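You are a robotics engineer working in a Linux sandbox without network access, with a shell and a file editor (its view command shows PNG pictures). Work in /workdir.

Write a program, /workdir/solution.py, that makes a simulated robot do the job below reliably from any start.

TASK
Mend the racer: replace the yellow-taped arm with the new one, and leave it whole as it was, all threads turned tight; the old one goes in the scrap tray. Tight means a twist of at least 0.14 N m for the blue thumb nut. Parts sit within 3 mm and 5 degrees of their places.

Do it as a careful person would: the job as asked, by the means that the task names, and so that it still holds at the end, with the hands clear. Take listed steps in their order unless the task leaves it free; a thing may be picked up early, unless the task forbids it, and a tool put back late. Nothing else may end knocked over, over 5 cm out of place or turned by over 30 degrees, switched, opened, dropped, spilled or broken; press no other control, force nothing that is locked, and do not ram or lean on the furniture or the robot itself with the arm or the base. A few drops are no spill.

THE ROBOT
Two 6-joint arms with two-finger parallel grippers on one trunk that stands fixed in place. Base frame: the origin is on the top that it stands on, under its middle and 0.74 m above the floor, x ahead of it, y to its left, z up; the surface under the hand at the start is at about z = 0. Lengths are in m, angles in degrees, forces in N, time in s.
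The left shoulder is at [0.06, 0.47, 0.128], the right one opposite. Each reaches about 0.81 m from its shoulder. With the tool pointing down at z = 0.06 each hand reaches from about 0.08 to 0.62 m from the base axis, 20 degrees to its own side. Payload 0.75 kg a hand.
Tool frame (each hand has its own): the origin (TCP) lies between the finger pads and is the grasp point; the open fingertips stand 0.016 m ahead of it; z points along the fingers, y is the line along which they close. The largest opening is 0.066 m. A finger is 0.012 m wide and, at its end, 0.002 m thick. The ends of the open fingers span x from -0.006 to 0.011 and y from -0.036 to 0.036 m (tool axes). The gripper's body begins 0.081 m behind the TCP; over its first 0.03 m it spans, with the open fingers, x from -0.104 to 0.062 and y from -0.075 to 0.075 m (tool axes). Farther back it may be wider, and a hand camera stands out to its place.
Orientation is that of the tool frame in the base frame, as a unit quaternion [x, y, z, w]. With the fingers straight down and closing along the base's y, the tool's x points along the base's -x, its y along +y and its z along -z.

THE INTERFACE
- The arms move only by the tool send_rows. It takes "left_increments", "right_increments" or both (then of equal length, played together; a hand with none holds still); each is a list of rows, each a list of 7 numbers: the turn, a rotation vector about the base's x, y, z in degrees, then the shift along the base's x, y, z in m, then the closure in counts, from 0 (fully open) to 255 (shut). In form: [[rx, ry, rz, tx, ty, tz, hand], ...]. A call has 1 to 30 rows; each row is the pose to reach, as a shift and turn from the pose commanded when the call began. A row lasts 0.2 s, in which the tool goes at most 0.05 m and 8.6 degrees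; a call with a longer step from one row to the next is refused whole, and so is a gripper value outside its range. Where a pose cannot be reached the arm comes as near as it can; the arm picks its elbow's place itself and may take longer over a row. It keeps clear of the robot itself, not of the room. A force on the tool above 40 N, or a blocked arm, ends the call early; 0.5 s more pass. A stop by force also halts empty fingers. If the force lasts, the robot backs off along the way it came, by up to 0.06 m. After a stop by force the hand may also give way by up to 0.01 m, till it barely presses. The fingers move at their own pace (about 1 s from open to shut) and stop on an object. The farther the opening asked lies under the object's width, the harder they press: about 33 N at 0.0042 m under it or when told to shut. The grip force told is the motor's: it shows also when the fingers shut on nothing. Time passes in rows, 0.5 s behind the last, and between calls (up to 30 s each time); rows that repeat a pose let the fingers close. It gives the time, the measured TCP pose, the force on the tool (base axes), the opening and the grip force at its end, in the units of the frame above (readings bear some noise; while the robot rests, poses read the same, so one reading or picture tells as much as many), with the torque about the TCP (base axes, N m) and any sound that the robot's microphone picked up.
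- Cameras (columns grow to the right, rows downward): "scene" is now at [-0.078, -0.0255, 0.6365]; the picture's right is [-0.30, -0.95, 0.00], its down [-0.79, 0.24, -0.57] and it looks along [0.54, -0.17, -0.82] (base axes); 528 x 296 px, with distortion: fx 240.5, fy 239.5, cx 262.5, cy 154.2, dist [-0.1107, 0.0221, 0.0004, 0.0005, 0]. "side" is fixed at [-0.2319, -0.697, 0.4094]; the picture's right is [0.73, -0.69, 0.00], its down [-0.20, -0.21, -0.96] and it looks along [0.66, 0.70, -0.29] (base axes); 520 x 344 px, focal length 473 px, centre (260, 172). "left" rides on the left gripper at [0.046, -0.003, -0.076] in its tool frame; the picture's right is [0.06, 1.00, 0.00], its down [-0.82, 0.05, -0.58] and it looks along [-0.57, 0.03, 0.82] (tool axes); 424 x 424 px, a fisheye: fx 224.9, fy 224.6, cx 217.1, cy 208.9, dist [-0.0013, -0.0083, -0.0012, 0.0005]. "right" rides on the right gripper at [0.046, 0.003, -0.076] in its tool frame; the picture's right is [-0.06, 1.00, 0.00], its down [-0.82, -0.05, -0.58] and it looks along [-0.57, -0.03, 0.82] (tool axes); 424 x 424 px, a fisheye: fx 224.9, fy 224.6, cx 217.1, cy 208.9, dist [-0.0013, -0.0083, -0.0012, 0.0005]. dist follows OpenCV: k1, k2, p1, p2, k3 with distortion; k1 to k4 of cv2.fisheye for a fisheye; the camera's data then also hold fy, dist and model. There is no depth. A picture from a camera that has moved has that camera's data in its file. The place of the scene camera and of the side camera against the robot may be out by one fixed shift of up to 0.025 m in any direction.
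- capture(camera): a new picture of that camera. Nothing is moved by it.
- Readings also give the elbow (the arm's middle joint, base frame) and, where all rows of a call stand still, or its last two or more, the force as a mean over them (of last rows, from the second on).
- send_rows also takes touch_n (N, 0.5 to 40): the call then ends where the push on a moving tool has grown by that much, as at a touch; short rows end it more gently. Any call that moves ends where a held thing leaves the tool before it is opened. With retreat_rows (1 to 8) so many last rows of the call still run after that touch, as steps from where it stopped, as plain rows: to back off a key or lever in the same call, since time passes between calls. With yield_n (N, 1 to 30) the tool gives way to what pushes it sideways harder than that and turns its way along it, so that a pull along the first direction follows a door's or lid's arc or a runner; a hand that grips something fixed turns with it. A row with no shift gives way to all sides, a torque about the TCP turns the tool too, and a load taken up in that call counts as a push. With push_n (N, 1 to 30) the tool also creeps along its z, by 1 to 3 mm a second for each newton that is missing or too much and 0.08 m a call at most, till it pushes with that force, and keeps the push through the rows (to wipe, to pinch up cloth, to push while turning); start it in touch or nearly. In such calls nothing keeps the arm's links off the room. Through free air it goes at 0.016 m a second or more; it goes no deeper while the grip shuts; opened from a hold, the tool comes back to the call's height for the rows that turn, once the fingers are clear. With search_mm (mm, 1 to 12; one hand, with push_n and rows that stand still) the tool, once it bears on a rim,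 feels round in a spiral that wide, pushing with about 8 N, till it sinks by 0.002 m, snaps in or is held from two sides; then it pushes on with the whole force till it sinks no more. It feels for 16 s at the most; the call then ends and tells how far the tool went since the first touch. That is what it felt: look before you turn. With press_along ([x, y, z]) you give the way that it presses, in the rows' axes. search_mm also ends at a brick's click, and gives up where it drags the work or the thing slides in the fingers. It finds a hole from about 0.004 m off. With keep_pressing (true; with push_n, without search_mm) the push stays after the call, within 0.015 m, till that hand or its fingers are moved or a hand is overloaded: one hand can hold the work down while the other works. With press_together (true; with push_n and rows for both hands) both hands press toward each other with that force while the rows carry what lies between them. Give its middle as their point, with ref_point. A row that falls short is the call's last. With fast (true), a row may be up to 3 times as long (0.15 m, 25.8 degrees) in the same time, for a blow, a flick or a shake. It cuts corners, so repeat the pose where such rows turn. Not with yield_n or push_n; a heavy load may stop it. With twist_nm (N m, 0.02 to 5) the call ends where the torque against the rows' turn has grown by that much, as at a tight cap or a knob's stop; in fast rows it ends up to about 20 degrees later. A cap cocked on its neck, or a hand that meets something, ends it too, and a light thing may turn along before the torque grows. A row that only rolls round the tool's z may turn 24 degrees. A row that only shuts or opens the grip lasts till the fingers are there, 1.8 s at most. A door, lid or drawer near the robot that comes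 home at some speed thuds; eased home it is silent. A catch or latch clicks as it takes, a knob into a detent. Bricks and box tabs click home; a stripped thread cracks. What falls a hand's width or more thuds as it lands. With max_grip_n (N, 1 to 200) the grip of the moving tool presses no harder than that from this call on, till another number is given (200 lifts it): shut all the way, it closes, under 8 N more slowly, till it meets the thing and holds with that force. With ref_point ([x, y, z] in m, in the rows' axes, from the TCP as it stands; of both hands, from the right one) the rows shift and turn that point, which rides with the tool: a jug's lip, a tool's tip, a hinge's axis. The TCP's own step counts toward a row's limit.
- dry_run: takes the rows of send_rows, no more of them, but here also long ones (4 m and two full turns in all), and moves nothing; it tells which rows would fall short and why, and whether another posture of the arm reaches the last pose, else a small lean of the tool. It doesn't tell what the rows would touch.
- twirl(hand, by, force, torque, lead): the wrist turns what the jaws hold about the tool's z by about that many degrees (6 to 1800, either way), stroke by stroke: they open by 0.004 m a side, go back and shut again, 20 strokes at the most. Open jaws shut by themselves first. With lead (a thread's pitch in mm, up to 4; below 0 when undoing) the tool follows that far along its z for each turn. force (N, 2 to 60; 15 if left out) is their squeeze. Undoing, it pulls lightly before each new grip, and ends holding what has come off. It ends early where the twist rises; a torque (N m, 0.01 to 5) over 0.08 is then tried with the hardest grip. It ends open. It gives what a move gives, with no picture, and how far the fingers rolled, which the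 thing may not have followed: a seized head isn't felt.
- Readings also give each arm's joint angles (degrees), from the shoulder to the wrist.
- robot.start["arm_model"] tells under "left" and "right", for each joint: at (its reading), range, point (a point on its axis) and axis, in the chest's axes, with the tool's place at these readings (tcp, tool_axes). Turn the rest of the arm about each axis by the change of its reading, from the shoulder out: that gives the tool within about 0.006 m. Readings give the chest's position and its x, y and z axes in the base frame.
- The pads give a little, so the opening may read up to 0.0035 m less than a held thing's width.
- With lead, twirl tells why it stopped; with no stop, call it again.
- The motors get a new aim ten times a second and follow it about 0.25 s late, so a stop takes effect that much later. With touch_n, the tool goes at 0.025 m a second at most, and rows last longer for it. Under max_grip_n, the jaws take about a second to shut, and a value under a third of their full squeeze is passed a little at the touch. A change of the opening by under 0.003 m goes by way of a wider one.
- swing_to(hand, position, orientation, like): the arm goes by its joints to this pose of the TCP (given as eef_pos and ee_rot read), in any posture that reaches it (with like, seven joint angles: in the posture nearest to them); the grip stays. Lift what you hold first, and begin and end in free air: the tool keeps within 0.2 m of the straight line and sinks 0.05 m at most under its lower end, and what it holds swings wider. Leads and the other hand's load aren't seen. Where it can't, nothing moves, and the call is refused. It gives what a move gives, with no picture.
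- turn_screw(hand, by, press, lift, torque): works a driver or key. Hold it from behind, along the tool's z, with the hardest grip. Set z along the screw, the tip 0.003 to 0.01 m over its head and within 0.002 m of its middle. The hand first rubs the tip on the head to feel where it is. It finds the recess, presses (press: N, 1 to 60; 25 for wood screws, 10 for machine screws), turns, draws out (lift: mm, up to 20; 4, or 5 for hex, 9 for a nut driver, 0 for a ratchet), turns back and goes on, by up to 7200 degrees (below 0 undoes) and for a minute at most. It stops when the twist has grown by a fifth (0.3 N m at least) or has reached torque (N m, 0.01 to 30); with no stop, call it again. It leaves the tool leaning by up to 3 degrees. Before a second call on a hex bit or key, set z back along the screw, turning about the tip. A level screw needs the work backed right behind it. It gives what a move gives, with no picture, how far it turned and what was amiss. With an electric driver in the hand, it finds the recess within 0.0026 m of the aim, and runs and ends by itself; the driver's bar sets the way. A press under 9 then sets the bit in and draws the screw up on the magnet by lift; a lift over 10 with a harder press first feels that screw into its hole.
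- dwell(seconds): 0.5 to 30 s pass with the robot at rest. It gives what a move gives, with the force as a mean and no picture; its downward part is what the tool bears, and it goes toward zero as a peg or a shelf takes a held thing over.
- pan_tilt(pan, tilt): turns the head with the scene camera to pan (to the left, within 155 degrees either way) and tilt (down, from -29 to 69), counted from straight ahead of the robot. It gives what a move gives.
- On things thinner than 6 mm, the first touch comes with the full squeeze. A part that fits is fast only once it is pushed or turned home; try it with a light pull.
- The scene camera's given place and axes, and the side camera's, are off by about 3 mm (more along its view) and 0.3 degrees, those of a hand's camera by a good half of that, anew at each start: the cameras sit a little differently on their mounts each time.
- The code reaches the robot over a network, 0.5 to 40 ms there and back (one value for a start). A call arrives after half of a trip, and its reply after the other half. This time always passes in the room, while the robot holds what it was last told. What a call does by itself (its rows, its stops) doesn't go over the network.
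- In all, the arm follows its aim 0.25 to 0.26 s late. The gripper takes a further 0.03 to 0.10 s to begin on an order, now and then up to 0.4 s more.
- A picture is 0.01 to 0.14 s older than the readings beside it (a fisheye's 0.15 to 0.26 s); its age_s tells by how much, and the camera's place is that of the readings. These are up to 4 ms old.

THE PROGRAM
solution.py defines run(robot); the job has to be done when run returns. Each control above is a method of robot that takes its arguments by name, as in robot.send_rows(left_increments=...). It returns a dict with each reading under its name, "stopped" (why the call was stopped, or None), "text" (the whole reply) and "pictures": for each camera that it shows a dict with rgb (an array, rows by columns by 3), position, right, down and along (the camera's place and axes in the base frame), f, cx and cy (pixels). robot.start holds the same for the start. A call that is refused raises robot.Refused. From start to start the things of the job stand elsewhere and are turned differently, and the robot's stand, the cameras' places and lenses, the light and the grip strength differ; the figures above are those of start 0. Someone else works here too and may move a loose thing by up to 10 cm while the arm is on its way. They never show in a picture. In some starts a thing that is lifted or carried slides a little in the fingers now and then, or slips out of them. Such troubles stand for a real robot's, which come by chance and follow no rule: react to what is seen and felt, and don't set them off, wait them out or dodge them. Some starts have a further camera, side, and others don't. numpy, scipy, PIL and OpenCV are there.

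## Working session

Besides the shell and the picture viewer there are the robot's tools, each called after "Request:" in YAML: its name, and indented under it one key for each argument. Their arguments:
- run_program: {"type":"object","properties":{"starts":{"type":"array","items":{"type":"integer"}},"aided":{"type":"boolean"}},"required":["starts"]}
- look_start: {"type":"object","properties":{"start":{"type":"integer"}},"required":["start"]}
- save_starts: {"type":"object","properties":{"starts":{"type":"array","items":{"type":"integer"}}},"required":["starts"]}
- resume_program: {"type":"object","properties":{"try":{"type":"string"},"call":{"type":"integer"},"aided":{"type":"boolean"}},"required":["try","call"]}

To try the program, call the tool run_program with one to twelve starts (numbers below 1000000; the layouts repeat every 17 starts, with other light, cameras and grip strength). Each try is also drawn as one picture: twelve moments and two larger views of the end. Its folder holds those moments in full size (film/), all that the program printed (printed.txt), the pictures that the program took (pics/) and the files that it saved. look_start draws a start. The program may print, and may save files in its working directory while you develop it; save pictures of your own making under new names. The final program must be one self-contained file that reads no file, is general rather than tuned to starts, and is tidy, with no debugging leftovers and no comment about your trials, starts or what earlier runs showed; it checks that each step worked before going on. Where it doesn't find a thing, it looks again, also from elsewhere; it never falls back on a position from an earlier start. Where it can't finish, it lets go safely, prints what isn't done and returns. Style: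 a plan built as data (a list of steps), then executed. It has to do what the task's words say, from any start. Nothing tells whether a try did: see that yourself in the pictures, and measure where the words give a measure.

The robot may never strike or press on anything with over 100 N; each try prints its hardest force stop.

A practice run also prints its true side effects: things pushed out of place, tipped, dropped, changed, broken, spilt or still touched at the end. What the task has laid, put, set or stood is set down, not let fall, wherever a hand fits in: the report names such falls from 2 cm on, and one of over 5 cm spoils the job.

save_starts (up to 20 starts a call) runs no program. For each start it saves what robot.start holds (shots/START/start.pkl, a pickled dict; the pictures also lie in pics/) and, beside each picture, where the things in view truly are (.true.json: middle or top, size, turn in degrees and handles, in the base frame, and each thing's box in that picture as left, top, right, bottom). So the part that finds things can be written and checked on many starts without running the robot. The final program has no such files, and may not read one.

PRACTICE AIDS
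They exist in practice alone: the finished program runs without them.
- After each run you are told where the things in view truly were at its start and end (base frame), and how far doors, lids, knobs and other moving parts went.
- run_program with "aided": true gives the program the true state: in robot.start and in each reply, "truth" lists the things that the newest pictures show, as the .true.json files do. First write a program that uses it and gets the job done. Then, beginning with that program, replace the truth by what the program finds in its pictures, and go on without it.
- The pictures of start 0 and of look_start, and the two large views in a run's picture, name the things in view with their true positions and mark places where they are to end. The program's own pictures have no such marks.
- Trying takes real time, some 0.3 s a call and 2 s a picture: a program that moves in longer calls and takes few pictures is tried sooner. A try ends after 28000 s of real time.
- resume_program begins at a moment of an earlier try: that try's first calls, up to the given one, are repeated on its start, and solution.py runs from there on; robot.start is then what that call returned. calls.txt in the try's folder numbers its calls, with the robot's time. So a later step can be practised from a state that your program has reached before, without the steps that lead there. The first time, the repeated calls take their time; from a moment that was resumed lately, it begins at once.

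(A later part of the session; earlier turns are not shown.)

```bash
cd /workdir && cat hand.py parts.py
```

```text
from sight import *
from parts import *
from devh import trace  # DEV

FULL_GAP = 66.0
SLACK = np.array([0.27, 0.62, 0.44, 0.12, 0.12, 0.3])
SAG = np.array([0.0, -0.9, -0.55, 0.0, 0.0, 0.0])
CAMERA = {"right": step([46, 3, -76, -26.9, -28.5, 90.3]), "left": step([46, -2.4, -76, -28.04, -26.45, 83.6])}


def pose_of(position, axes):
    T = shift(*(1000 * np.asarray(position, float)))
    T[:3, :3] = Rotation.from_matrix(np.transpose(axes)).as_matrix()
    return T


def error(goal, pose):
    """Shift and turn, along the base's axes, that lead from pose to goal."""
    return np.r_[goal[:3, 3] - pose[:3, 3], Rotation.from_matrix(goal[:3, :3] @ pose[:3, :3].T).as_rotvec(degrees=True)]


class Hand:
    """One arm with its gripper and camera. Poses are true ones: the readings with the joints' offsets added."""

    def __init__(self, robot, side):
        self.robot, self.side = robot, side
        model, self.used = robot.start["arm_model"][side], [0, 1, 3, 4, 5, 6]
        chest = np.array(robot.start["chest position"])
        self.at, self.limits = np.array(model["at"])[self.used], np.array(model["range"])[self.used]
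        self.points = 1000 * (np.array(model["point"])[self.used] + chest)
        self.axes = unit(np.array(model["axis"])[self.used])
        self.home = pose_of(np.add(model["tcp"], chest), model["tool_axes"])
        self.offsets, self.sag, self.slack, self.mount = np.zeros(6), SAG.copy(), SLACK.copy(), CAMERA[side]
        self.sense = np.sign(self.axes[5] @ self.home[:3, 2])
        self.stand, self.closure, self.calibrated, self.sounds = np.eye(4), 0.0, False, []
        self.resting = shift(230, 0.85 * self.points[0, 1], 250) @ DOWN
        self.note(robot.start)
        self.aim = self.read
        self.find_mount(robot.start["pictures"].get(side) or self.picture())

    def find_mount(self, picture):
        """Places the camera on the gripper by where it sees the fingers."""
        fit = View(picture, self.mount).fit(finger_solids(self.gap), np.eye(4), [], [1, 1, 1, 0.15, 0.15, 0.15], stages=WIDE)
        if fit.share > 0.5:
            self.mount = inv(fit.pose) @ self.mount

    def forward(self, q):
        """The tool's pose at these joint angles, and its change per degree of each joint."""
        T, axes, points = np.eye(4), [], []
        turns = Rotation.from_rotvec(self.axes * (q - self.at)[:, None], degrees=True).as_matrix()
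        for R, point, axis in zip(turns, self.points, self.axes):
            axes.append(T[:3, :3] @ axis)
            points.append(carry(T, point))
            joint = shift(*(point - R @ point))
            joint[:3, :3] = R
            T = T @ joint
        T = T @ self.home
        return T, np.vstack([np.radians(np.cross(axes, T[:3, 3] - np.array(points))).T, np.transpose(axes)])

    def inverse(self, goal, q):
        q = np.array(q, float)
        for _ in range(40):
            pose, jacobian = self.forward(q)
            change = np.linalg.solve(jacobian.T @ jacobian + 1e-3 * np.eye(6), jacobian.T @ error(goal, pose))
            q += change * min(1, 20 / (abs(change).max() + 1e-9))
            if abs(change).max() < 1e-3:
                break
        return q

    def posture(self, goal):
        """The joint readings that bring the tool to the goal, elbow up; None if it is out of reach."""
        goal = inv(self.stand) @ goal
        way = goal[:2, 3] - self.points[0, :2]
        q = np.array([np.degrees(np.arctan2(way[1], way[0])) * np.sign(self.axes[0, 2]), 15, 90, 0, 75, 0])
        q[5] = unstep(inv(self.forward(q)[0]) @ goal)[5] * self.sense
        q = self.inverse(goal, q)
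        reached = abs(error(goal, self.forward(q)[0])).max() < 0.1
        q = (q - self.offsets + 180) % 360 - 180
        margin = np.array([5, 5, 18, 5, 5, 8])
        return q if reached and np.all((q > self.limits[:, 0] + margin) & (q < self.limits[:, 1] - margin)) else None

    def needed(self, goal):
        q = self.posture(goal)
        if q is None:
            raise Trouble("a pose is out of reach")
        return q

    def effort(self, goals):
        """For many poses at once: the share of its full length that the arm needs, and the last joint's roll."""
        shoulder, elbow, wrist = self.points[[1, 2, 4]]
        goals = inv(self.stand) @ goals
        way = (goals @ np.r_[carry(inv(self.home), wrist), 1])[..., :3] - shoulder
        stretch = np.linalg.norm(way, axis=-1) / np.linalg.norm([elbow - shoulder, wrist - elbow], axis=1).sum()
        bend = np.sqrt(np.maximum(1 - stretch**2, 0))[..., None]
        forearm = stretch[..., None] * unit(way) + bend * unit(np.cross(way, np.cross(way, (0, 0, 1))))
        along = [(forearm * goals[..., :3, k]).sum(-1) for k in (0, 1)]
        return stretch, np.degrees(np.arctan2(along[1], -along[0]))

    def sweep(self, end):
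        """Poses that the tool passes when its joints go evenly to these readings."""
        return [self.forward(q + self.offsets)[0] for q in np.linspace(self.q, end, 13)]

    def note(self, reply):
        self.reply = reply
        self.sounds += [reply["heard"]] if reply.get("heard") else []
        self.read = pose_of(reply[self.side + "_eef_pos"], Rotation.from_quat(reply[self.side + "_ee_rot"]).as_matrix().T)
        self.q = self.inverse(self.read, np.array(reply[self.side + "_joint angles"])[self.used])
        self.gap, self.twist = 1000 * reply[self.side + "_finger_gap"], reply[self.side + "_moment"][2]

    @property
    def pose(self):
        return self.stand @ self.forward(self.q + self.offsets)[0]

    @property
    def wrist(self):
        """How far the last joint has rolled the tool about its z."""
        return self.sense * self.q[5]

    def swing(self, goal):
        """Goes by the joints through free air; afterwards the commanded pose is known exactly."""
        q = self.needed(goal)
        self.aim = self.forward(q + self.sag)[0]
        self.note(self.robot.swing_to(
            hand=self.side, position=(self.aim[:3, 3] / 1000).tolist(), like=np.insert(q, 2, 0).tolist(),
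            orientation=Rotation.from_matrix(self.aim[:3, :3]).as_quat().tolist()))

    def send(self, aims, **options):
        """Commands these poses, one a row. Tells whether all rows were played."""
        rows = [error(aim, self.aim) for aim in aims]
        rows = [[*map(float, r[3:]), *map(float, r[:3] / 1000), self.closure] for r in rows]
        self.note(self.robot.send_rows(**{self.side + "_increments": rows}, **options))
        if "out of reach" in self.reply["text"]:
            self.aim = self.forward(self.q + self.sag)[0]
            raise Trouble("the arm fell short")
        if not self.reply["stopped"]:
            self.aim = aims[-1]
        elif "is now the measured one" in self.reply["text"]:
            self.aim = self.read
        else:
            line = [between(a, b, f) for a, b in zip([self.aim] + aims, aims) for f in np.arange(0, 1.01, 0.1)]
            self.aim = min(line, key=lambda aim: np.linalg.norm(error(aim, self.read)))
        return not self.reply["stopped"]

    def move(self, goal, pace=25.0, learn=True, **options):
        """Goes straight to the goal, pace mm a row, leading each joint by its friction."""
        end = self.needed(goal)
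        here, goal, q0, span = inv(self.stand) @ self.pose, inv(self.stand) @ goal, self.q, end - self.q
        sweep = self.sweep(end)
        swept = (len(sweep) - 1) * max(np.linalg.norm(error(a, b)[3:]) for a, b in zip(sweep, sweep[1:]))
        n = int(max(np.linalg.norm(goal[:3, 3] - here[:3, 3]) / pace, swept / 6.5)) + 1
        path, far = [q0], abs(span[:5]).max() > 9
        for f in (np.r_[1:n, n - 0.4, n - 0.12, n] if far else np.arange(1, n + 1)) / n:
            pose = self.forward(q0 + f * span + self.offsets)[0]
            pose[:3, 3] = here[:3, 3] + f * (goal[:3, 3] - here[:3, 3])
            path.append(self.inverse(pose, q0 + f * span + self.offsets) - self.offsets)
        ways = np.clip(np.diff(path, axis=0) / 0.08, -1, 1)
        aims = [self.forward(q + self.sag + self.slack * way)[0] for q, way in zip(path[1:], ways)]
        aims += [aims[-1]] * 2 + [self.forward(end + self.sag)[0]]
        for k in range(0, len(aims), 30):
            if not self.send(aims[k:k + 30], **options):
                return False
        if far:
            self.sag = (self.sag + SAG) / 2
        elif learn:
            miss = np.clip(end - self.q, -0.6, 0.6)
            self.sag += 0.45 * miss
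            self.slack = np.clip(self.slack + 0.08 * miss * ways[-1] * (end[2] > 55), 0.3 * SLACK, 2 * SLACK)
        return True

    def nudge(self, change):
        """Turns some joints a little. The others keep their aim, so that friction holds them exactly where they are."""
        end, way = self.q + change, np.clip(change / 0.05, -1, 1)
        aim = np.where(change == 0, self.inverse(self.aim, self.q), end + self.sag)
        rows = [aim + self.slack * way - change * left for left in np.linspace(1, 0, int(abs(change).max() / 0.5) + 2)[1:]]
        done = self.send([self.forward(q)[0] for q in rows + rows[-1:] * 2 + [aim]])
        self.sag[3:] += 0.3 * np.clip(end - self.q, -0.4, 0.4)[3:] * abs(way[3:])
        return done

    def roll(self, degrees, pace=23.0, **options):
        """Turns the last joint alone, and lets it come to rest."""
        n = int(abs(degrees) / pace) + 1
        return self.send([self.aim @ turn("z", degrees * min(k / n, 1)) for k in range(1, n + 3)], **options)

    def set_gap(self, gap, **options):
        self.closure = float(np.clip(255 * (1 - gap / FULL_GAP), 0, 255))
        self.send([self.aim], **options)

    def picture(self):
        return self.robot.capture(camera=self.side)["pictures"][self.side]

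    def look(self):
        return View(self.picture(), self.pose @ self.mount, [(finger_solids(self.gap, "mixed"), self.pose)])


class Trouble(Exception):
    """A step did not work."""
from geo import *

DOWN = np.diag([-1.0, 1.0, -1.0, 1.0])
TIP = 16.9
BOARD = 9.0
STUD = 44.0
MOTOR = 103.0
SLOTS = (45, 135, -135, -45)


def arm_solids(taped=False, at=np.eye(4)):
    motor = at @ shift(MOTOR)
    beam = np.array([(16, -8.3), (48, -8.2), (92, -6.35), (92, 6.35), (48, 8.2), (16, 8.3)])
    solids = [prism("dark", beam, 28.5, 34, at), prism("dark", disc(14.9), 28.5, 34, motor),
              prism("dark", disc(12), 34, 38.7, motor), prism("teal", disc(13.7), 38.7, 54, motor),
              prism("mixed", disc(2.5, 8), 54, 65, motor, False),
              Solid("orange", [(9, rect(99, 107.4, 20.4)), (28.5, rect(97.3, 108, 12))], at),
              prism("yellow", rect(28, 31.9, 9.7), 34, 34.1, at)]
    solids += [prism("copper", rect(5.5, 11.4, 4.5), 54, 54.1, motor @ turn("z", 60 * k)) for k in range(6)]
    if taped:
        solids += [prism("yellow", rect(51.4, 63.5, 16.3), 28.1, 35.6, at),
                   prism("mixed", rect(64.5, 82, 17), 34, 36, at, False)]
    return solids


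def canopy_solids():
    rings = [(37, rect(-61.8, 61.8, 44.4, 9.3))]
    for a in np.radians([0, 30, 60, 90]):
        d = 6.15 * (1 - np.cos(a))
        rings.append((64.05 - 6.15 * (1 - np.sin(a)), rect(d - 61, 61 - d, 42 - 2 * d, 9.3 - d)))
    return [Solid("orange", rings)] + [prism("dark", rect(x - 1.55, x + 1.55, 24.1), 64.05, 64.15)
                                       for x in (-28, -20, -12, 12, 20, 28)]


def plate_solids():
    return ([prism("silver", rect(-57.9, 57.9, 43.8, 6), 34.5, 36.6), prism("dark", rect(-14.85, 14.85, 29.8), 36.6, 48.6)]
            + [prism("rib", rect(x - 0.85, x + 0.85, 23.8), 48.6, 48.9) for x in range(-10, 11, 4)])


def nut_solids():
    faces = [prism(stuff, outline, z - 0.05, z + 0.05) for stuff, outline, z in (
        ("blue", disc(10.9), 49.95), ("blue", disc(10.9), 41.95), ("blue", disc(5.3, 12), 36.65),
        ("dark", disc(2.5, 12), 50.0), ("dark", disc(2.5, 12), 36.6))]
    return faces + [prism("knurl", disc(10.9), 42, 49.9), prism("knurl", disc(5.3, 12), 36.7, 41.9)]


def body_solids():
    return [prism("dark", rect(-84, 84, 44.2, 8.2), 25.1, 28.5), prism("dark", rect(-33, 33, 66.1, 5), 25.1, 28.5),
            prism("dark", rect(-50, 50, 36), 9, 25.1, traced=False),
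            prism("orange", rect(-82.6, -65.6, 23.2), 28.5, 48.2),
            prism("dark", disc(6.4, 12), -91.9, -82.6, shift(z=40.8) @ turn("y", 90)),
            prism("orange", rect(66.5, 81.5, 19.2), 28.5, 38.2),
            prism("dark", disc(4.4, 12), 0, 25, shift(78.7, 0, 35.6) @ turn("y", 58)),
            *[prism("mixed", disc(2.5, 8), 28.5, 58, shift(x), False) for x in (-STUD, STUD)]]


def finger_solids(gap, stuff="dark"):
    """Both fingers in the tool frame. As "mixed" they are a little larger, to mask what they hide."""
    more = 0.8 * (stuff == "mixed")
    solids = []
    for side in (1, -1):
        def section(x0, x1, thickness):
            y0, y1 = sorted([side * (gap / 2 - more), side * (gap / 2 + thickness + more)])
            return np.array([(x1 + more, y1), (x0 - more, y1), (x0 - more, y0), (x1 + more, y0)])
        solids += [Solid(stuff, [(-28, section(-9.65, 18.25, 16.2)), (TIP, section(-2, 8.05, 1.8))]),
                   Solid("mixed", [(-70, section(-30, 26, 70)), (-38, section(-14, 22, 70))], traced=False),
                   Solid("mixed", [(-40, section(-14, 22, 32)), (-26, section(-11, 20, 21))], traced=False)]
    return solids


def resting(solids, roll=0.0, pitch=0.0):
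    """The pose in which solids, turned so, lie on the board."""
    pose = turn("y", pitch) @ turn("x", roll)
    return shift(z=BOARD - min(carry(pose, s.corners)[:, 2].min() for s in solids)) @ pose


def tray_solids():
    def wall(out, length, yaw):
        return Solid("red", [(9, rect(out - 6, out - 3, length - 8)), (37, rect(out - 3, out, length - 6))], turn("z", yaw))

    return [prism("red", rect(-80, 80, 70), 9, 13), wall(85, 80, 0), wall(40, 170, 90), wall(85, 80, 180), wall(40, 170, 270)]


def surroundings(y=0.0, width=1600.0):
    """What the hands keep away from: the robot's mast and feet, the back wall, and the leaflet that stands around y."""
    return [prism("mixed", disc(55), 0, 700), *[prism("mixed", disc(85), 0, 160, shift(60, side)) for side in (-470, 470)],
            prism("mixed", rect(680, 900, 2000), 0, 700),
            Solid("mixed", [(0, rect(505, 800, width)), (280, rect(600, 800, width))], shift(y=y))]


@functools.cache
def gripper_points(gap):
    """Points on the edges of the fingers, the gripper's body and its camera, in the tool frame."""
    fingers = finger_solids(gap)
    bulk = [*fingers[2::3], prism("dark", rect(-20, 24, 150), -81, -55), prism("dark", rect(-104, 62, 150), -111, -81),
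            prism("dark", rect(25, 72, 44), -100, -68)]
    return np.vstack([s.frame(3) for s in fingers[::3]] + [s.frame(12) for s in bulk])


class Grips:
    """The tool poses, in a part's frame, in which the fingers close on a centre; the less their cost, the better."""

    def __init__(self, centre, width, depth, headings, cost, play, inset=3.0):
        ways = [(h, lean) for h in headings for lean in range(-180, 180, 10)]
        self.centre, self.width, self.play = centre, width, play
        self.costs = np.array([cost(*way) for way in ways])
        self.poses = np.array([shift(*centre) @ turn("z", h) @ turn("y", lean) @ DOWN @ shift(-inset, 0, depth - TIP)
                               for h, lean in ways])


class Part:
    """A thing on the bench. Its pose is kept against its base: a hand, the racer's body, or None for the bench."""

    def __init__(self, name, solids, colour, lies=((0, 0),), grips=None, seat=None, holes=None, entry=0.0, leeway=0.7):
        self.name, self.solids, self.colour, self.grips = name, solids, colour, grips
        self.seat, self.holes, self.entry, self.leeway = seat, holes, entry, leeway
        self.rests = [resting(solids, *lie) for lie in lies]
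        self.twofold = name in ("canopy", "plate")
        self.points = np.vstack([s.frame(8) for s in solids])
        self.centre = (self.points.min(0) + self.points.max(0)) / 2
        self.size = np.ptp(self.points, axis=0).max()
        self.small = self.size < 30
        self.base, self.local, self.sure, self.not_at = None, None, False, []

    @property
    def pose(self):
        return self.local if self.base is None else self.base.pose @ self.local

    @property
    def place(self):
        return carry(self.pose, self.centre)

    def leanings(self):
        """Poses in which the part may lie on or against other things after a fall."""
        rolls = range(0, 181, 30) if self.twofold else range(-135, 181, 45)
        return ([shift(z=height) @ rest for height in (19, 28) for rest in self.rests[:2]]
                + [resting(self.solids, roll, pitch) for roll in rolls for pitch in (-25, 0, 25) if not self.small])

    def lowest(self, pose):
        return carry(pose, self.points)[:, 2].min()

    def put(self, pose, base):
        self.base, self.local = base, pose if base is None else inv(base.pose) @ pose


def make_parts():
    def upright(_, lean):
        return (lean / 4) ** 2

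    def by_the_sides(heading, lean):
        return (lean / 4) ** 2 + 5 * (heading % 180 > 0)

    def root_in_view(heading, lean):
        return ((abs(heading) - 25) / 20) ** 2 + ((lean - 20) / 15) ** 2

    arm_lies = ((0, -13), (0, 0), (93, -8), (-93, -8))
    roots = [(23, 0, 28.5), (37, 0, 28.5)]
    bell = Grips((MOTOR, 0, 46.5), 27.4, 6.5, range(-175, 180, 10), root_in_view, [1, 0.5, 2, 1.5, 2, 2])
    head = Grips((0, 0, 46), 22.2, 5.5, range(0, 360, 30), upright, [0.25, 0.3, 3, 0.3, 0.3, 0.3], inset=0.7)
    parts = [Part("body", body_solids(), "orange"), Part("tray", tray_solids(), "red"),
             Part("canopy", canopy_solids(), "orange", ((0, 0), (90, 0), (180, 0)),
                  Grips((0, 0, 50), 43.5, 6.5, (0, 180), upright, [2, 0.5, 3, 1, 2, 1]), np.eye(4), [(-STUD, 0, 52), (STUD, 0, 52)], 6, 1.2),
             Part("plate", plate_solids(), "silver", ((0, 0), (180, 0)),
                  Grips((0, 0, 42.6), 29.8, 3.6, (0, 90, 180, 270), by_the_sides, [2, 0.5, 3, 1, 2, 1]), np.eye(4), [(-STUD, 0, 34.5), (STUD, 0, 34.5)], 24),
             Part("old arm", arm_solids(taped=True), "teal", arm_lies, bell, None, roots, 5, 0.4),
             Part("new arm", arm_solids(), "teal", arm_lies, bell, None, roots, 5, 0.4)]
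    parts += [Part(name, nut_solids(), "blue", ((0, 0), (41, 0), (90, 0), (180, 0)), head, shift(x), [(0, 0, 36.6)], 22)
              for name, x in (("front nut", -STUD), ("rear nut", STUD))]
    parts += [Part(f"arm {k}", arm_solids(), "teal", arm_lies, bell, None, roots, 5, 0.4) for k in (1, 2, 3)]
    return {part.name: part for part in parts}
```

```bash
cd /workdir && cat geo.py sight.py
```

```text
import contextlib
import copy
import functools

import cv2
import numpy as np
from scipy.optimize import least_squares
from scipy.spatial.transform import Rotation


def turn(axis, degrees):
    T = np.eye(4)
    T[:3, :3] = Rotation.from_euler(axis, degrees, degrees=True).as_matrix()
    return T


def shift(x=0.0, y=0.0, z=0.0):
    T = np.eye(4)
    T[:3, 3] = x, y, z
    return T


def inv(T):
    out = np.eye(4)
    out[:3, :3] = T[:3, :3].T
    out[:3, 3] = -T[:3, :3].T @ T[:3, 3]
    return out


def carry(T, points):
    return np.asarray(points, float) @ T[:3, :3].T + T[:3, 3]


def step(v):
    """The pose with shift v[:3] and rotation vector v[3:] (degrees)."""
    T = shift(*v[:3])
    T[:3, :3] = Rotation.from_rotvec(v[3:], degrees=True).as_matrix()
    return T


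def unstep(T):
    return np.r_[T[:3, 3], Rotation.from_matrix(T[:3, :3]).as_rotvec(degrees=True)]


def unit(v):
    return v / (np.linalg.norm(v, axis=-1, keepdims=True) + 1e-12)


def between(a, b, share):
    return a @ step(share * unstep(inv(a) @ b))


def apart(a, b, size=20.0):
    """How far two poses differ, for a thing of this size."""
    return np.linalg.norm((a - b) * [size, size, size, 1], axis=(-2, -1))


def tilt(pose):
    """The angle between the pose's z and the vertical."""
    return np.degrees(np.arccos(np.clip(pose[..., 2, 2], -1, 1)))


def heading(pose):
    return np.degrees(np.arctan2(pose[1, 0], pose[0, 0]))


class Lens:
    """Maps between pixels and directions in a camera's own frame."""

    def __init__(self, pic):
        self.f = np.array([pic["f"], pic.get("fy", pic["f"])], float)
        self.c = np.array([pic["cx"], pic["cy"]], float)
        self.size = np.array(pic["rgb"].shape[1::-1])
        self.fisheye = pic.get("model") == "fisheye"
        k = np.r_[pic.get("dist", []), np.zeros(5)]
        self.angle = a = np.linspace(0, 1.5 if self.fisheye else 1.1, 2000)
        if self.fisheye:
            self.radius = a * (1 + k[0] * a**2 + k[1] * a**4 + k[2] * a**6 + k[3] * a**8)
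        else:
            r = np.tan(a)
            self.radius = np.maximum.accumulate(r * (1 + k[0] * r**2 + k[1] * r**4 + k[4] * r**6))

    def pixels(self, p):
        rho = np.hypot(p[..., 0], p[..., 1]) + 1e-12
        r = np.interp(np.arctan2(rho, p[..., 2]), self.angle, self.radius, right=9.0)
        return p[..., :2] * (r / rho)[..., None] * self.f + self.c

    def rays(self, uv):
        d = (np.asarray(uv, float) - self.c) / self.f
        r = np.hypot(d[..., 0], d[..., 1]) + 1e-12
        a = np.interp(r, self.radius, self.angle)
        return np.concatenate([d * (np.sin(a) / r)[..., None], np.cos(a)[..., None]], -1)

    def sees(self, uv, margin=3):
        ok = np.all((uv > margin) & (uv < self.size - 1 - margin), -1)
        if self.fisheye:
            ok &= np.linalg.norm(uv - self.c, axis=-1) < 238 - margin
        return ok


def disc(radius, n=24):
    a = (np.arange(n) + 0.5) * 2 * np.pi / n
    return radius / np.cos(np.pi / n / 1.3) * np.c_[np.cos(a), np.sin(a)]


def rect(x0, x1, width, corner=0.0):
    """Outline from x0 to x1, centred in y, with rounded corners."""
    a = np.radians(np.linspace(0, 90, 5) if corner else [0.0])
    w = width / 2 - corner
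    centres = [(x1 - corner, w), (x0 + corner, w), (x0 + corner, -w), (x1 - corner, -w)]
    return np.vstack([c + corner * np.c_[np.cos(a + k * np.pi / 2), np.sin(a + k * np.pi / 2)]
                      for k, c in enumerate(np.array(centres))])


class Solid:
    """A convex body through outlines stacked along z; rings are (z, outline)."""

    def __init__(self, stuff, rings, at=np.eye(4), traced=True):
        self.stuff, self.traced = stuff, traced
        v = carry(at, np.array([np.c_[o, np.full(len(o), z)] for z, o in rings]))
        m, n = v.shape[:2]
        nxt = np.roll(v, -1, 1)
        side = unit(np.cross(nxt[1:] - v[:-1], v[1:] - nxt[:-1]))
        up = np.tile(at[:3, 2], (1, n, 1))
        bands = np.concatenate([-up, side, up])
        self.normals = np.vstack([side.reshape(-1, 3), -at[:3, 2], at[:3, 2]])
        self.offsets = (v.reshape(-1, 3) @ self.normals.T).max(0)
        self.corners = v.reshape(-1, 3)
        self.centre = (self.corners.max(0) + self.corners.min(0)) / 2
        self.radius = np.linalg.norm(self.corners - self.centre, axis=1).max()
        rims = np.stack([v, nxt, bands[:-1], bands[1:]], 2).reshape(-1, 4, 3)
        seams = np.stack([v[:-1], v[1:], side, np.roll(side, 1, 1)], 2).reshape(-1, 4, 3)
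        self.edges = np.vstack([rims, seams])

    def moved(self, T):
        other = copy.copy(self)
        other.normals, other.centre, other.corners = self.normals @ T[:3, :3].T, carry(T, self.centre), carry(T, self.corners)
        other.offsets = self.offsets + other.normals @ T[:3, 3]
        other.edges = self.edges @ T[:3, :3].T + np.outer([1, 1, 0, 0], T[:3, 3])
        return other

    def distance(self, points, limit):
        """The least distance of the points from the body, limit at the most."""
        near = points[np.linalg.norm(points - self.centre, axis=1) < self.radius + limit]
        return (near @ self.normals.T - self.offsets).max(1).min(initial=limit)

    def frame(self, spacing=3.0):
        """Points along the body's edges."""
        return np.vstack([np.linspace(a, b, int(np.linalg.norm(b - a) / spacing) + 1, endpoint=False)
                          for a, b in self.edges[:, :2]])

    def hit(self, eye, rays):
        """Distance along each ray to the body, inf where it misses."""
        out = np.full(len(rays), np.inf)
        c = self.centre - eye
        near = np.flatnonzero(c @ c - np.maximum(rays @ c, 0) ** 2 < self.radius**2)
        if len(near):
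            slope = rays[near] @ self.normals.T
            t = (self.offsets - self.normals @ eye) / np.where(slope == 0, 1e-12, slope)
            enter = np.where(slope < 0, t, 0).max(1)
            leave = np.where(slope >= 0, t, np.inf).min(1)
            out[near] = np.where((enter < leave) & (enter > 0), enter, np.inf)
        return out


def prism(stuff, outline, z0, z1, at=np.eye(4), traced=True):
    return Solid(stuff, [(z0, outline), (z1, outline)], at, traced)
from geo import *

PAINT = {
    "ground": (115, 160, 120), "dark": (50, 48, 47), "orange": (215, 110, 45), "teal": (25, 130, 130),
    "copper": (175, 100, 55), "steel": (170, 165, 160), "yellow": (200, 165, 55), "silver": (200, 198, 195),
    "blue": (45, 85, 175), "rib": (100, 100, 105), "red": (190, 50, 45),
    "wood": (190, 160, 110), "knurl": (35, 70, 105), "mixed": (0, 0, 0),
}
TINT = {
    "ground": (90, 155, 0.14, 0.5, 66, 999), "dark": (0, 360, 0, 0.5, 0, 100), "orange": (11, 34, 0.52, 1, 50, 999),
    "teal": (156, 200, 0.3, 1, 30, 999), "copper": (10, 45, 0.2, 1, 50, 999), "yellow": (38, 60, 0.55, 1, 70, 999),
    "silver": (0, 360, 0, 0.18, 70, 999), "blue": (203, 245, 0.45, 1, 30, 999), "rib": (0, 360, 0, 0.25, 0, 170),
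    "red": (-15, 12, 0.5, 1, 50, 999), "wood": (28, 65, 0.2, 0.58, 70, 999), "knurl": (180, 245, 0.3, 1, 10, 999),
}
STUFF = {name: k for k, name in enumerate(PAINT)}
RGB = np.array(list(PAINT.values()), np.float32)
WIDE = ((16, 7), (10, 4), (6, 2), (4, 1), (3, 0.7))
NEAR = WIDE[1:]
BLOOM = 0.5


def blueness(rgb):
    """High on the nuts, whether they glare or lie in shade."""
    return (rgb[..., 2] - rgb[..., 0]) / (rgb[..., 2] + rgb[..., 0] + 20)


def cast(scene, eye, rays):
    """For each ray: the distance to the first solid, its running number and its stuff."""
    depth, who, stuff = np.full(len(rays), np.inf), np.full(len(rays), -1), np.zeros(len(rays), int)
    k = 0
    for solids, pose in scene:
        start, local = carry(inv(pose), eye), rays @ pose[:3, :3]
        for solid in solids:
            t = solid.hit(start, local)
            first = t < depth
            depth[first], who[first], stuff[first] = t[first], k, STUFF[solid.stuff]
            k += 1
    return depth, who, stuff


def seen_from_above(solids, pose, count=100):
    """Evenly spread points of the solids' upper side, and their stuff."""
    corners = carry(pose, np.vstack([s.corners for s in solids]))
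    grid = np.mgrid[0:1:61j, 0:1:61j, 0:1].reshape(3, -1).T * np.ptp(corners, axis=0) + corners.min(0)
    eye = corners.mean(0) + [0, 0, 3000]
    rays = unit(grid - eye)
    depth, _, stuff = cast([(solids, pose)], eye, rays)
    chosen = np.random.default_rng(0).permutation(np.flatnonzero(np.isfinite(depth) & (stuff != STUFF["mixed"])))[:count]
    return eye + rays[chosen] * depth[chosen, None], stuff[chosen]


class Fit:
    """A part's pose as found in a picture, with the share and the number of outline points that agree."""

    def __init__(self, pose, share=0.0, count=0.0):
        self.pose, self.share, self.count, self.merit = pose, share, count, 0.0


class View:
    """A picture, the pose of its camera and the fingers in front of it. A scene is a list of (solids, pose)."""

    def __init__(self, pic, eye, fingers=()):
        self.lens, self.eye, self.fingers = Lens(pic), eye, list(fingers)
        rgb = pic["rgb"].astype(np.float32)
        r, g, b = cv2.blur(rgb, (5, 5))[::3, ::3].reshape(-1, 3).T
        board = (g > 1.06 * r) & (g > 1.04 * b) & (g < 2.2 * r) & (g > 45) & (g < 250)
        if board.sum() > 150:
            board &= g >= np.percentile(g[board], 40)
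            rgb *= RGB[0] / np.median([r[board], g[board], b[board]], 1).astype(np.float32)
        self.rgb = rgb

    def tints(self):
        """For each stuff, a map of the pixels that have its colour."""
        h, s, v = cv2.split(cv2.cvtColor(np.maximum(cv2.GaussianBlur(self.rgb, (0, 0), 0.7), 1), cv2.COLOR_RGB2HSV))
        maps = np.zeros((len(PAINT), *h.shape), bool)
        for name, (h0, h1, s0, s1, v0, v1) in TINT.items():
            maps[STUFF[name]] = ((h - h0) % 360 <= h1 - h0) & (s >= s0) & (s <= s1) & (v >= v0) & (v <= v1)
        maps[STUFF["dark"]] &= ~maps[STUFF["ground"]]
        return maps

    def pixels(self, points):
        return self.lens.pixels(carry(inv(self.eye), points))

    def rays(self, uv):
        return self.lens.rays(uv) @ self.eye[:3, :3].T

    def on_level(self, uv, z):
        """Where the rays of these pixels meet the level z."""
        rays = self.rays(uv)
        return self.eye[:3, 3] + rays * ((z - self.eye[2, 3]) / np.minimum(rays[..., 2:], -1e-3))

    def cast(self, scene, uv):
        return cast(scene + self.fingers, self.eye[:3, 3], self.rays(uv))

    def expected(self, scene):
        """The stuff that the scene puts at each pixel."""
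        height, width = self.rgb.shape[:2]
        v, u = np.mgrid[1.5:height:4, 1.5:width:4]
        stuff = self.cast(scene, np.c_[u.ravel(), v.ravel()])[2].reshape(u.shape).astype(np.uint8)
        return cv2.resize(stuff, (width, height), interpolation=cv2.INTER_NEAREST)

    def guesses(self, solids, key, rests, others, allowed, count=4):
        """The resting poses in which the solids' colours agree best with the picture, with their scores."""
        tints, known = self.tints(), self.expected(others)
        bare = tints[STUFF["ground"]] | tints[STUFF["wood"]]
        taken = np.array([cv2.dilate(np.uint8(known == k), np.ones((5, 5))) > 0 for k in range(len(PAINT))])
        size = int(85 * self.lens.f[0] / self.eye[2, 3])
        filled = cv2.morphologyEx(np.uint8(~bare & ~tints[STUFF["red"]]), cv2.MORPH_CLOSE, np.ones((5, 5)))
        large = cv2.morphologyEx(filled, cv2.MORPH_OPEN, cv2.getStructuringElement(cv2.MORPH_ELLIPSE, (size, size)))
        blind = taken[STUFF["mixed"]] | (large > 0)
        merit = np.where(tints, ~taken, np.where(bare, -1, 0.5 * (known == 0)))
        merit = np.array([cv2.blur(np.float32(m * ~blind), (3, 3)) for m in merit])
        seeds = cv2.blur(np.float32(tints[STUFF[key]] & ~taken[STUFF[key]] & ~blind), (13, 13)) > 0.02
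        seeds = np.argwhere(seeds)[:, ::-1]
        found = []
        for rest in rests:
            points, stuff = seen_from_above(solids, rest)
            anchor = np.average(points, 0, (stuff == STUFF[key]) + 1e-6)
            places = np.unique(np.round(self.on_level(seeds, anchor[2]) / 4) * [4, 4, 0], axis=0)
            places = places[allowed(places)]
            places = places[::len(places) // 1000 + 1]
            for yaw in range(0, 360 * bool(len(places)), 10):
                spin = turn("z", yaw) @ shift(-anchor[0], -anchor[1])
                uv = self.pixels(places[:, None] + carry(spin, points))
                u, v = np.moveaxis(np.clip(np.round(uv).astype(int), 0, self.lens.size - 1), -1, 0)
                scores = (merit[stuff, v, u] * self.lens.sees(uv)).mean(1)
                found += [(scores[k], shift(*places[k]) @ spin @ rest) for k in np.argsort(-scores)[:3]]
        corners, best = np.vstack([s.corners[::6] for s in solids]), []
        for score, pose in sorted(found, key=lambda f: -f[0]):
            if score > 0.15 and len(best) < count and all(
                    np.linalg.norm(carry(pose, corners) - carry(other, corners), axis=1).mean() > 12 for _, other in best):
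                best.append((score, pose))
        return best

    def outline(self, solids, pose, others, spacing=3.0):
        """Visible points of the solids' outlines: place on the part, pixel, normal, stuff inside and outside."""
        edges = np.vstack([s.edges for s in solids])
        owner = np.concatenate([np.full(len(s.edges), k if s.traced else -9) for k, s in enumerate(solids)])
        sight = edges[:, 0] - carry(inv(pose), self.eye[:3, 3])
        rim = np.flatnonzero(((sight * edges[:, 2]).sum(1) * (sight * edges[:, 3]).sum(1) < 0) & (owner >= 0))
        ends = self.pixels(carry(pose, edges[rim, :2]))
        length = np.minimum(np.linalg.norm(ends[:, 0] - ends[:, 1], axis=1), 300) / spacing
        run = np.r_[0, np.cumsum(length)]
        marks = np.arange(0.5, run[-1])
        j = np.searchsorted(run, marks) - 1
        e, part = rim[j], (marks - run[j]) / length[j]
        way = edges[e, 1] - edges[e, 0]
        points = edges[e, 0] + part[:, None] * way
        uv = self.pixels(carry(pose, points))
        along = unit(self.pixels(carry(pose, points + 0.05 * unit(way))) - uv)
        normal = along[:, ::-1] * [1, -1]
        outward = self.pixels(carry(pose, points + 0.05 * unit(edges[e, 2] + edges[e, 3]))) - uv
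        normal *= np.sign((normal * outward).sum(1))[:, None]
        probes = [(-1.2, 0), (-1, 1.2), (-1, -1.2), (1.2, 0), (1.2, 1.2), (1.2, -1.2), (2.5, 0)]
        depth, who, stuff = (a.reshape(len(probes), -1) for a in self.cast(
            [(solids, pose)] + others, np.vstack([uv + a * normal + b * along for a, b in probes])))
        ok = self.lens.sees(uv, 5) & (who[0] == owner[e]) & (depth[3] > depth[0] - 3)
        ok &= (stuff[:3] == stuff[0]).all(0) & (stuff[3:] == stuff[3]).all(0) & (stuff[3] != STUFF["mixed"])
        ok &= np.linalg.norm(RGB[stuff[0]] - RGB[stuff[3]], axis=1) > 45
        self.dev = e[ok], part[ok]  # DEV
        return points[ok], uv[ok], normal[ok], stuff[0][ok], stuff[3][ok]

    def edges_near(self, uv, normal, inner, outer, reach):
        """Offsets and weights of the fitting colour steps along each normal."""
        s = np.arange(-reach - 2.5, reach + 2.6, 0.5)
        profile = 0
        for side in (-0.8, 0, 0.8):
            q = (uv[:, None] + s[:, None] * normal[:, None] + side * normal[:, None, ::-1] * [-1, 1]).astype(np.float32)
            profile = profile + cv2.remap(self.rgb, q[..., 0], q[..., 1], cv2.INTER_CUBIC, None, cv2.BORDER_REPLICATE) / 3
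        jump, inside, outside, s = profile[:, 2:-6] - profile[:, 6:-2], profile[:, :-8], profile[:, 8:], s[4:-4]
        size = np.linalg.norm(jump, axis=2) + 1e-6
        paint, ground = RGB[inner][:, None], RGB[outer][:, None]
        shade = np.clip((inside * paint).sum(2, keepdims=True) / (paint**2).sum(2, keepdims=True), 0.4, 1)
        wanted = shade * paint - np.where((outer == 0)[:, None, None], outside, np.maximum(shade, 0.7) * ground)
        agree = np.maximum((jump * unit(wanted)).sum(2) / size, 0)
        hues = np.linalg.norm(unit(paint) - unit(ground), axis=2)
        unlike = np.where(hues > 0.3, np.minimum(np.linalg.norm(unit(paint) - unit(outside), axis=2) / (0.4 * hues + 1e-6), 1), 1)
        strength = np.minimum(size / (0.3 * np.linalg.norm(paint - ground, axis=2)), 1) * (agree * unlike) ** 2
        face, wall = (inner == STUFF["blue"])[:, None], (inner == STUFF["knurl"])[:, None]
        bluer = np.clip((blueness(inside) - blueness(outside)) / 0.2, 0, 1) ** 2
        crease = face * (outer == STUFF["knurl"])[:, None] * (blueness(inside) > 0.15) + wall * (blueness(outside) < 0.12)
        strength = np.where(face | wall, np.minimum(size / 20, 1) * np.maximum(bluer, 0.45 * crease), strength)
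        left, mid, right = size[:, :-2], size[:, 1:-1], size[:, 2:]
        peak = (mid >= left) & (mid > right) & (mid > 10)
        a, b = inside.mean(2)[:, 1:-1] + 1, outside.mean(2)[:, 1:-1] + 1
        offset = s[1:-1] + peak * 0.25 * (left - right) / np.where(peak, left - 2 * mid + right, 1)
        return offset - BLOOM * (a - b) / (abs(a) + abs(b)), peak * strength[:, 1:-1]

    def fit(self, solids, pose, others, spread, axes=np.eye(3), stages=NEAR, prior=None):
        """Moves the solids till their outlines lie on the picture's edges.

        spread says how far the pose may be from the prior: three shifts and three turns along the given axes.
        """
        frame = shift(*carry(pose, np.mean([s.centre for s in solids], 0)))
        frame[:3, :3] = axes
        held = inv(frame) @ (pose if prior is None else prior)
        x, firm = unstep(inv(frame) @ pose @ inv(held)), 1 / np.square(spread)
        for reach, sigma in stages:
            points, uv, normal, inner, outer = self.outline(solids, pose, others)
            if len(points) < 8:
                return Fit(pose)
            offset, weight = self.edges_near(uv, normal, inner, outer, reach)
            for _ in range(4):
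                now, *moved = [((self.pixels(carry(frame @ step(x + d) @ held, points)) - uv) * normal).sum(1)
                               for d in np.r_[np.zeros((1, 6)), 0.01 * np.eye(6)]]
                slope = (np.array(moved) - now).T / 0.01
                votes = weight * np.exp(-0.5 * ((offset - now[:, None]) / sigma) ** 2)
                best = np.arange(len(votes)), votes.argmax(1)
                w = votes[best] / (2 * sigma**2)
                x += np.linalg.solve(slope.T @ (slope * w[:, None]) + np.diag(firm),
                                     slope.T @ (w * (offset[best] - now)) - firm * x)
            pose = frame @ step(x) @ held
        good = np.minimum(votes[best] / 0.4, 1)
        self.last = dict(uv=uv + now[:, None] * normal, sc=votes[best], res=offset[best] - now, X=points, n=normal, a=inner, b=outer, e=self.dev[0], fr=self.dev[1], H=slope.T @ (slope * w[:, None]) + np.diag(firm))  # DEV
        return Fit(pose, good.mean(), good.sum())
```

```bash
cd /workdir && cat devh.py build.py head.txt tt.py sl.py tp.py seg.sh sm.sh ed.py
```

```text
"""development harness: logs calls, pictures and fits"""
import pickle,time,cv2,numpy as np,os,traceback
import sight
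np.set_printoptions(precision=2,suppress=True,linewidth=180)
class Stream:
    def __init__(s,f): s.f=f; s.shots=0
    def append(s,e):
        s.shots+=e.get('kind')=='shot'
        with open(s.f,'ab') as f: pickle.dump(e,f)
def read(path):
    out=[]
    with open(path,'rb') as f:
        while True:
            try: e=pickle.load(f)
            except (EOFError,pickle.UnpicklingError): return out
            if isinstance(e,list): return e
            out.append(e)
LOG=Stream('log.pkl'); FITS=Stream('fits.pkl')
class Proxy:
    def __init__(s,robot): s._r=robot; s.start=robot.start; s.Refused=robot.Refused; s.n=0; s.n0=0; CUR[0]=s; s.truth=None; s.shots=0
    def __getattr__(s,name):
        f=getattr(s._r,name)
        def g(**k):
            o=f(**k); s.n+=1
            e=dict(kind=name,k=k,n=s.n+s.n0,o={a:b for a,b in o.items() if a!='pictures'})
            if name=='capture':
                e.update(kind='shot',cam=k['camera'],tag=f'c{s.n+s.n0}',pic=dict(o['pictures'][k['camera']]),truth=o.get('truth'),o=s.__dict__.get('last',s.start)); s.truth=o.get('truth')
                e['o']={a:b for a,b in e['o'].items() if a!='pictures'}; s.shots+=1
            elif 'time_s' in o: s.last=o
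            if name!='capture' and (o.get('stopped') or extra(o)): trace(f'! {name} {extra(o)}')
            LOG.append(e); return o
        return g
def extra(o):
    return [l[:200] for l in o['text'].split('\n') if not l.startswith(('time_s','left_','right_','chest','head pan','stops so far')) and 'joints allow' not in l]
def patch(View):
    f0=View.fit; i0=View.__init__
    def init(self,*a,**k):
        i0(self,*a,**k); self.idx=LOG.shots-1
    def fit(self,solids,*a,**k):
        self.last=None; r=f0(self,solids,*a,**k)
        if self.last is not None and (k.get('stages') is None or k['stages'][-1][1]<1.1): FITS.append(dict(idx=self.idx,uv=self.last['uv'].astype(np.float32),sc=self.last['sc'].astype(np.float32),share=r.share,count=r.count,pose=r.pose,eye=self.eye,n=len(solids)))
        return r
    View.fit=fit; View.__init__=init
def save():
    trace(f'cpu {time.process_time():.0f}')

TRACE=[]; STATE={}; CUR=[None]
def trace(t,fit=None,pose=None,once=False,part=None):
    if once and TRACE and TRACE[-1].endswith(t): return
    from geo import unstep,Rotation
    r=CUR[0]; n=f"{r.n+r.n0:4d} {r.__dict__.get('last',r.start)['time_s']:6.1f} " if r else ''
    if fit is not None:
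        d=Rotation.from_matrix(fit.pose[:3,:3]@pose[:3,:3].T).as_rotvec(degrees=True)
        t+=f" {fit.share:.2f}/{fit.count:.0f} at {unstep(fit.pose).round(1)} by {(fit.pose[:3,3]-pose[:3,3]).round(1)} {d.round(1)}".replace('  ',' ').replace('  ',' ')
    if part is not None and fit is not None and part.name!='racer': t=f"{t.split(' at ')[0]} by {t.split(' by ')[1]} err {err(part,fit.pose)}"
    TRACE.append(n+t)
    with open('trace.txt','a') as f: f.write(n+t+'\n')
def key(o): return f"{o['time_s']:.1f}_"+'_'.join(f'{v:.3f}' for v in list(o['right_eef_pos'])+list(o['left_eef_pos']))
def checkpoint(job,name,k=None):
    r=CUR[0]; o=r.dwell(seconds=0.5)
    for h in job.hands: h.robot=None
    s=pickle.dumps(job)
    for h in job.hands: h.robot=r
    trace(f'=== {name}')
    pickle.dump((s,r.n+r.n0,k),open(f'ck_{key(o)}.pkl','wb'))
def restore(robot):
    import glob
    if robot.start['time_s']<1: return None,0
    vec=lambda k:np.array(list(map(float,k.split('_'))))*[.002,1,1,1,1,1,1]
    f=min(sorted(glob.glob('/workdir/runs/*/ck_*.pkl'))[::-1],key=lambda f:abs(vec(os.path.basename(f)[3:-4])-vec(key(robot.start))).max())
    trace(f'restored {f} for {key(robot.start)}')
    s,robot.n0,k=pickle.load(open(f,'rb')); job=pickle.loads(s)
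    for h in job.hands: h.robot=robot
    import parts
    for n,p in parts.make_parts().items():
        q=job.parts[n]
        for a,v in p.__dict__.items():
            if a not in ('base','local','sure','seat') or a not in q.__dict__: setattr(q,a,v)
    return job,k

def guard(f):
    def run(robot):
        robot=Proxy(robot)
        try: f(robot)
        except Exception as e:
            trace(traceback.format_exc()); print('EXC',repr(e)[:200])
        finally: save()
    return run

def true(part,name):
    t=[x for x in CUR[0].truth or [] if name in x['name'] and 'centre' in x]
    return min(t,key=lambda x:np.linalg.norm(np.array(x['centre'])*1000-part.place)) if t else None
FRAME=[None]; JOB=[None]
def err(part,pose):
    """estimate minus truth, in the frame of the racer"""
    from geo import carry,tilt,heading,turn,shift
    job=JOB[0]; T=CUR[0].truth
    if not T or job is None or job.body.local is None: return ''
    A=[np.array(t['centre'])*1000 for t in T if t['name'].endswith('arm') and 'centre' in t]
    P=[(p.place,min(A,key=lambda a:np.linalg.norm(a-p.place))) for p in job.arms() if A]
    P=np.array([x for x in P if np.linalg.norm(x[0]-x[1])<40])
    if len(P)>=3:
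        a,b=P[:,0]-P[:,0].mean(0),P[:,1]-P[:,1].mean(0)
        ang=np.degrees(np.arctan2((a[:,0]*b[:,1]-a[:,1]*b[:,0]).sum(),(a[:,:2]*b[:,:2]).sum()))
        FRAME[0]=shift(*P[:,1].mean(0)[:2])@turn('z',ang)@shift(*-P[:,0].mean(0)[:2])
    if FRAME[0] is None: return ''
    W=FRAME[0]@pose; c=carry(W,part.centre); nm=part.name.split()[-1] if 'arm' not in part.name else 'arm'
    C=[t for t in T if t['name'].endswith(nm) and 'centre' in t]
    if not C: return '?'
    t=min(C,key=lambda t:np.linalg.norm(np.array(t['centre'])*1000-c))
    dy=0 if part.small else (heading(W)-t['yaw']+90)%180-90
    return f"{(c-np.array(t['centre'])*1000).round(1)} y{dy:.0f} t{tilt(W):.0f}/{t.get('tilt')}"
def yaw(nut):
    t=true(nut,'nut'); return t and t['yaw']
"""build.py [dev]: writes solution.py"""
import sys,re
dev='dev' in sys.argv
if dev:
    open('/workdir/solution.py','w').write("import sys; sys.path.insert(0,'/workdir')\nfrom main import run\nimport devh,sight\ndevh.patch(sight.View)\n"); sys.exit()
out=[open('/workdir/head.txt').read().rstrip('\n')+'\n\n']
for m in ('geo','sight','parts','hand','job','main'):
    L=[l for l in open(f'/workdir/{m}.py').read().split('\n') if not l.rstrip().endswith('# DEV') and not re.match(r'from (geo|sight|parts|hand|job) import',l)]
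    out.append('\n'.join(L).strip('\n')+'\n\n\n')
s=re.sub(r'\n{4,}','\n\n\n',''.join(out)).rstrip('\n')+'\n'
open('/workdir/solution.py','w').write(s)
"""Mends the racer."""
"""print truth changes over a run: tt.py run [name filter]"""
import pickle,sys,numpy as np
from devh import read
L=read(f'/workdir/runs/{sys.argv[1]}/log.pkl')
flt=sys.argv[2:] or ['']
seen=[]
for e in L:
    if e['kind']!='shot' or not e.get('truth'): continue
    out=[]
    for t in e['truth']:
        if 'centre' not in t or not any(f in t['name'] for f in flt): continue
        v=np.r_[np.array(t['centre'])*1000,t['yaw'],t.get('tilt',0)]
        old=[s for s in seen if s[0]==t['name']]
        if any(abs(s[1]-v).max()<=2.01 for s in old): continue
        seen.append((t['name'],v)); out.append(f"{t['name'][-10:]} {v.round().astype(int).tolist()}")
    if out: print(e['tag'],'; '.join(out))
"""sl.py run: fits that jumped or are far from the truth"""
import sys,re,glob,numpy as np
for d in sorted(glob.glob(f'/workdir/runs/{sys.argv[1]}*')):
    print('##',d.split('/')[-1]); last=''; c=0
    for l in open(d+'/trace.txt'):
        m=re.match(r'\s*(\d+)\s+\S+ (.*?) (\d\.\d\d)/(\d+) by \[(.*?)\] \[(.*?)\] err \[(.*?)\] y(\S+) t(\d+)/(\d+)',l)
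        if not m: continue
        by,rot,err=[np.array(m[k].split(),float) for k in (5,6,7)]
        if abs(err).max()>float(sys.argv[2]) or abs(int(m[9])-int(m[10]))>4 or m[2]=='hold' or np.linalg.norm(rot)>5:
            c=c+1 if m[2]==last else 0; last=m[2]
            if c<2: print(m[1],m[2],m[3],m[4],'by',by.round().astype(int),rot.round().astype(int),'err',err.round().astype(int),f't{m[9]}/{m[10]}')
"""tp.py run name from to: truth of a thing per picture"""
import sys,numpy as np
from devh import read
L=read(f'/workdir/runs/{sys.argv[1]}/log.pkl'); a,b=int(sys.argv[3]),int(sys.argv[4]); last=None
for e in L:
    if e['kind']=='shot' and a<=e['n']<=b:
        v=[(np.round(np.array(t['centre'])*1000).astype(int).tolist(),int(t['yaw']),t.get('tilt')) for t in e['truth'] or [] if sys.argv[2] in t['name'] and 'centre' in t]
        if v!=last: print(e['n'],*v)
        last=v
#!/bin/bash
# seg.sh run from to [exclude]
awk -v a=$2 -v b=$3 '$1+0>=a && $1+0<=b' /workdir/runs/$1/trace.txt | grep -v "  x \[\| body ${4:+\\|$4}" | sed 's/-0\. /0 /g; s/  */ /g; s/\[ /[/g; s/\. / /g' | awk '{k=$0; sub(/^ *[0-9]+ [0-9.]+ /,"",k); if(k!=p) print; p=k}' | cut -c1-${W:-140}
#!/bin/bash
# sm.sh run : troubles and stops, compact
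for d in /workdir/runs/$1*; do echo "## $(basename $d)"; grep "TROUBLE\|cpu\| ! \|Error" $d/trace.txt | grep -v "heard: pop\|torque grew\|N.\]$" | sed 's/send_rows//; s/TROUBLE //; s/  */ /g' | awk '{k=$0; sub(/^ *[0-9]+ [0-9.]+ /,"",k); if(k!=p){ if(c>1) printf " x%d",c; printf "%s%s %s", (p?"\n":""), $1, substr(k,1,110); c=1} else c++; p=k} END{print ""}'; done
def sub(f,*pairs):
    s=open('/workdir/'+f).read()
    for a,b in zip(pairs[::2],pairs[1::2]):
        assert a in s,(f,a[:60])
        s=s.replace(a,b)
    open('/workdir/'+f,'w').write(s)
def block(f,start,end,new):
    s=open('/workdir/'+f).read(); a=s.index(start); b=s.index(end,a+1) if end else len(s)
    open('/workdir/'+f,'w').write(s[:a]+new+s[b:])
```

```bash
cd /workdir && python3 tt.py 031_start6 arm board | cut -c1-220 | tail -30; grep "===" runs/031_start6/trace.txt
```

```text
c4 arm [377, -172, 38, -45, 0]; arm [377, -77, 38, 45, 0]; arm [283, -78, 38, 135, 0]; arm [338, -339, 30, 171, 13]; -taped arm [283, -172, 38, -135, 0]; pair board [330, -125, 14, -90, 0]
c222 -taped arm [282, -174, 52, -135, 0]
c226 -taped arm [419, 62, 71, -103, 1]
c231 -taped arm [421, 69, 34, -98, 13]
c243 arm [337, -340, 44, 171, 13]
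c247 arm [282, -172, 55, -135, 1]
c249 arm [283, -172, 46, -135, 0]
c251 arm [282, -173, 38, -135, 1]
c256 arm [284, -169, 62, -135, 5]
c514 arm [378, -171, 38, -42, 0]; arm [375, -76, 38, 48, 0]
c630 arm [375, -173, 38, -42, 0]; arm [373, -79, 38, 48, 0]; arm [280, -79, 38, 135, 0]; arm [279, -174, 38, -135, 0]; pair board [327, -127, 14, -90, 0]
c673 arm [371, -175, 38, -42, 0]; arm [370, -81, 38, 47, 0]; arm [277, -81, 38, 135, 0]; arm [276, -176, 38, -135, 0]; -taped arm [417, 65, 34, -99, 13]; pair board [324, -128, 14, -90, 0]
  19   33.3 === find the racer and its taped arm
  29   51.6 === find the scrap tray
  36   65.8 === find the new arm
  58   97.3 === take off the canopy
 126  215.0 === take off the front nut
 193  331.4 === take off the rear nut
 213  360.0 === take off the clamp plate
 232  387.7 === lay the taped arm in the scrap tray
 278  459.6 === put in the new arm
 279  460.6 === see that arm 1 sits on its pins
 280  461.6 === see that arm 2 sits on its pins
 281  462.6 === see that arm 3 sits on its pins
 322  512.3 === put on the clamp plate
 365  570.5 === set the front nut on its stud
 419  677.8 === run the front nut down
 467  739.8 === set the rear nut on its stud
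 533  863.2 === run the rear nut down
 584  924.0 === turn the front nut tight
 706 1069.8 === turn the rear nut tight
```

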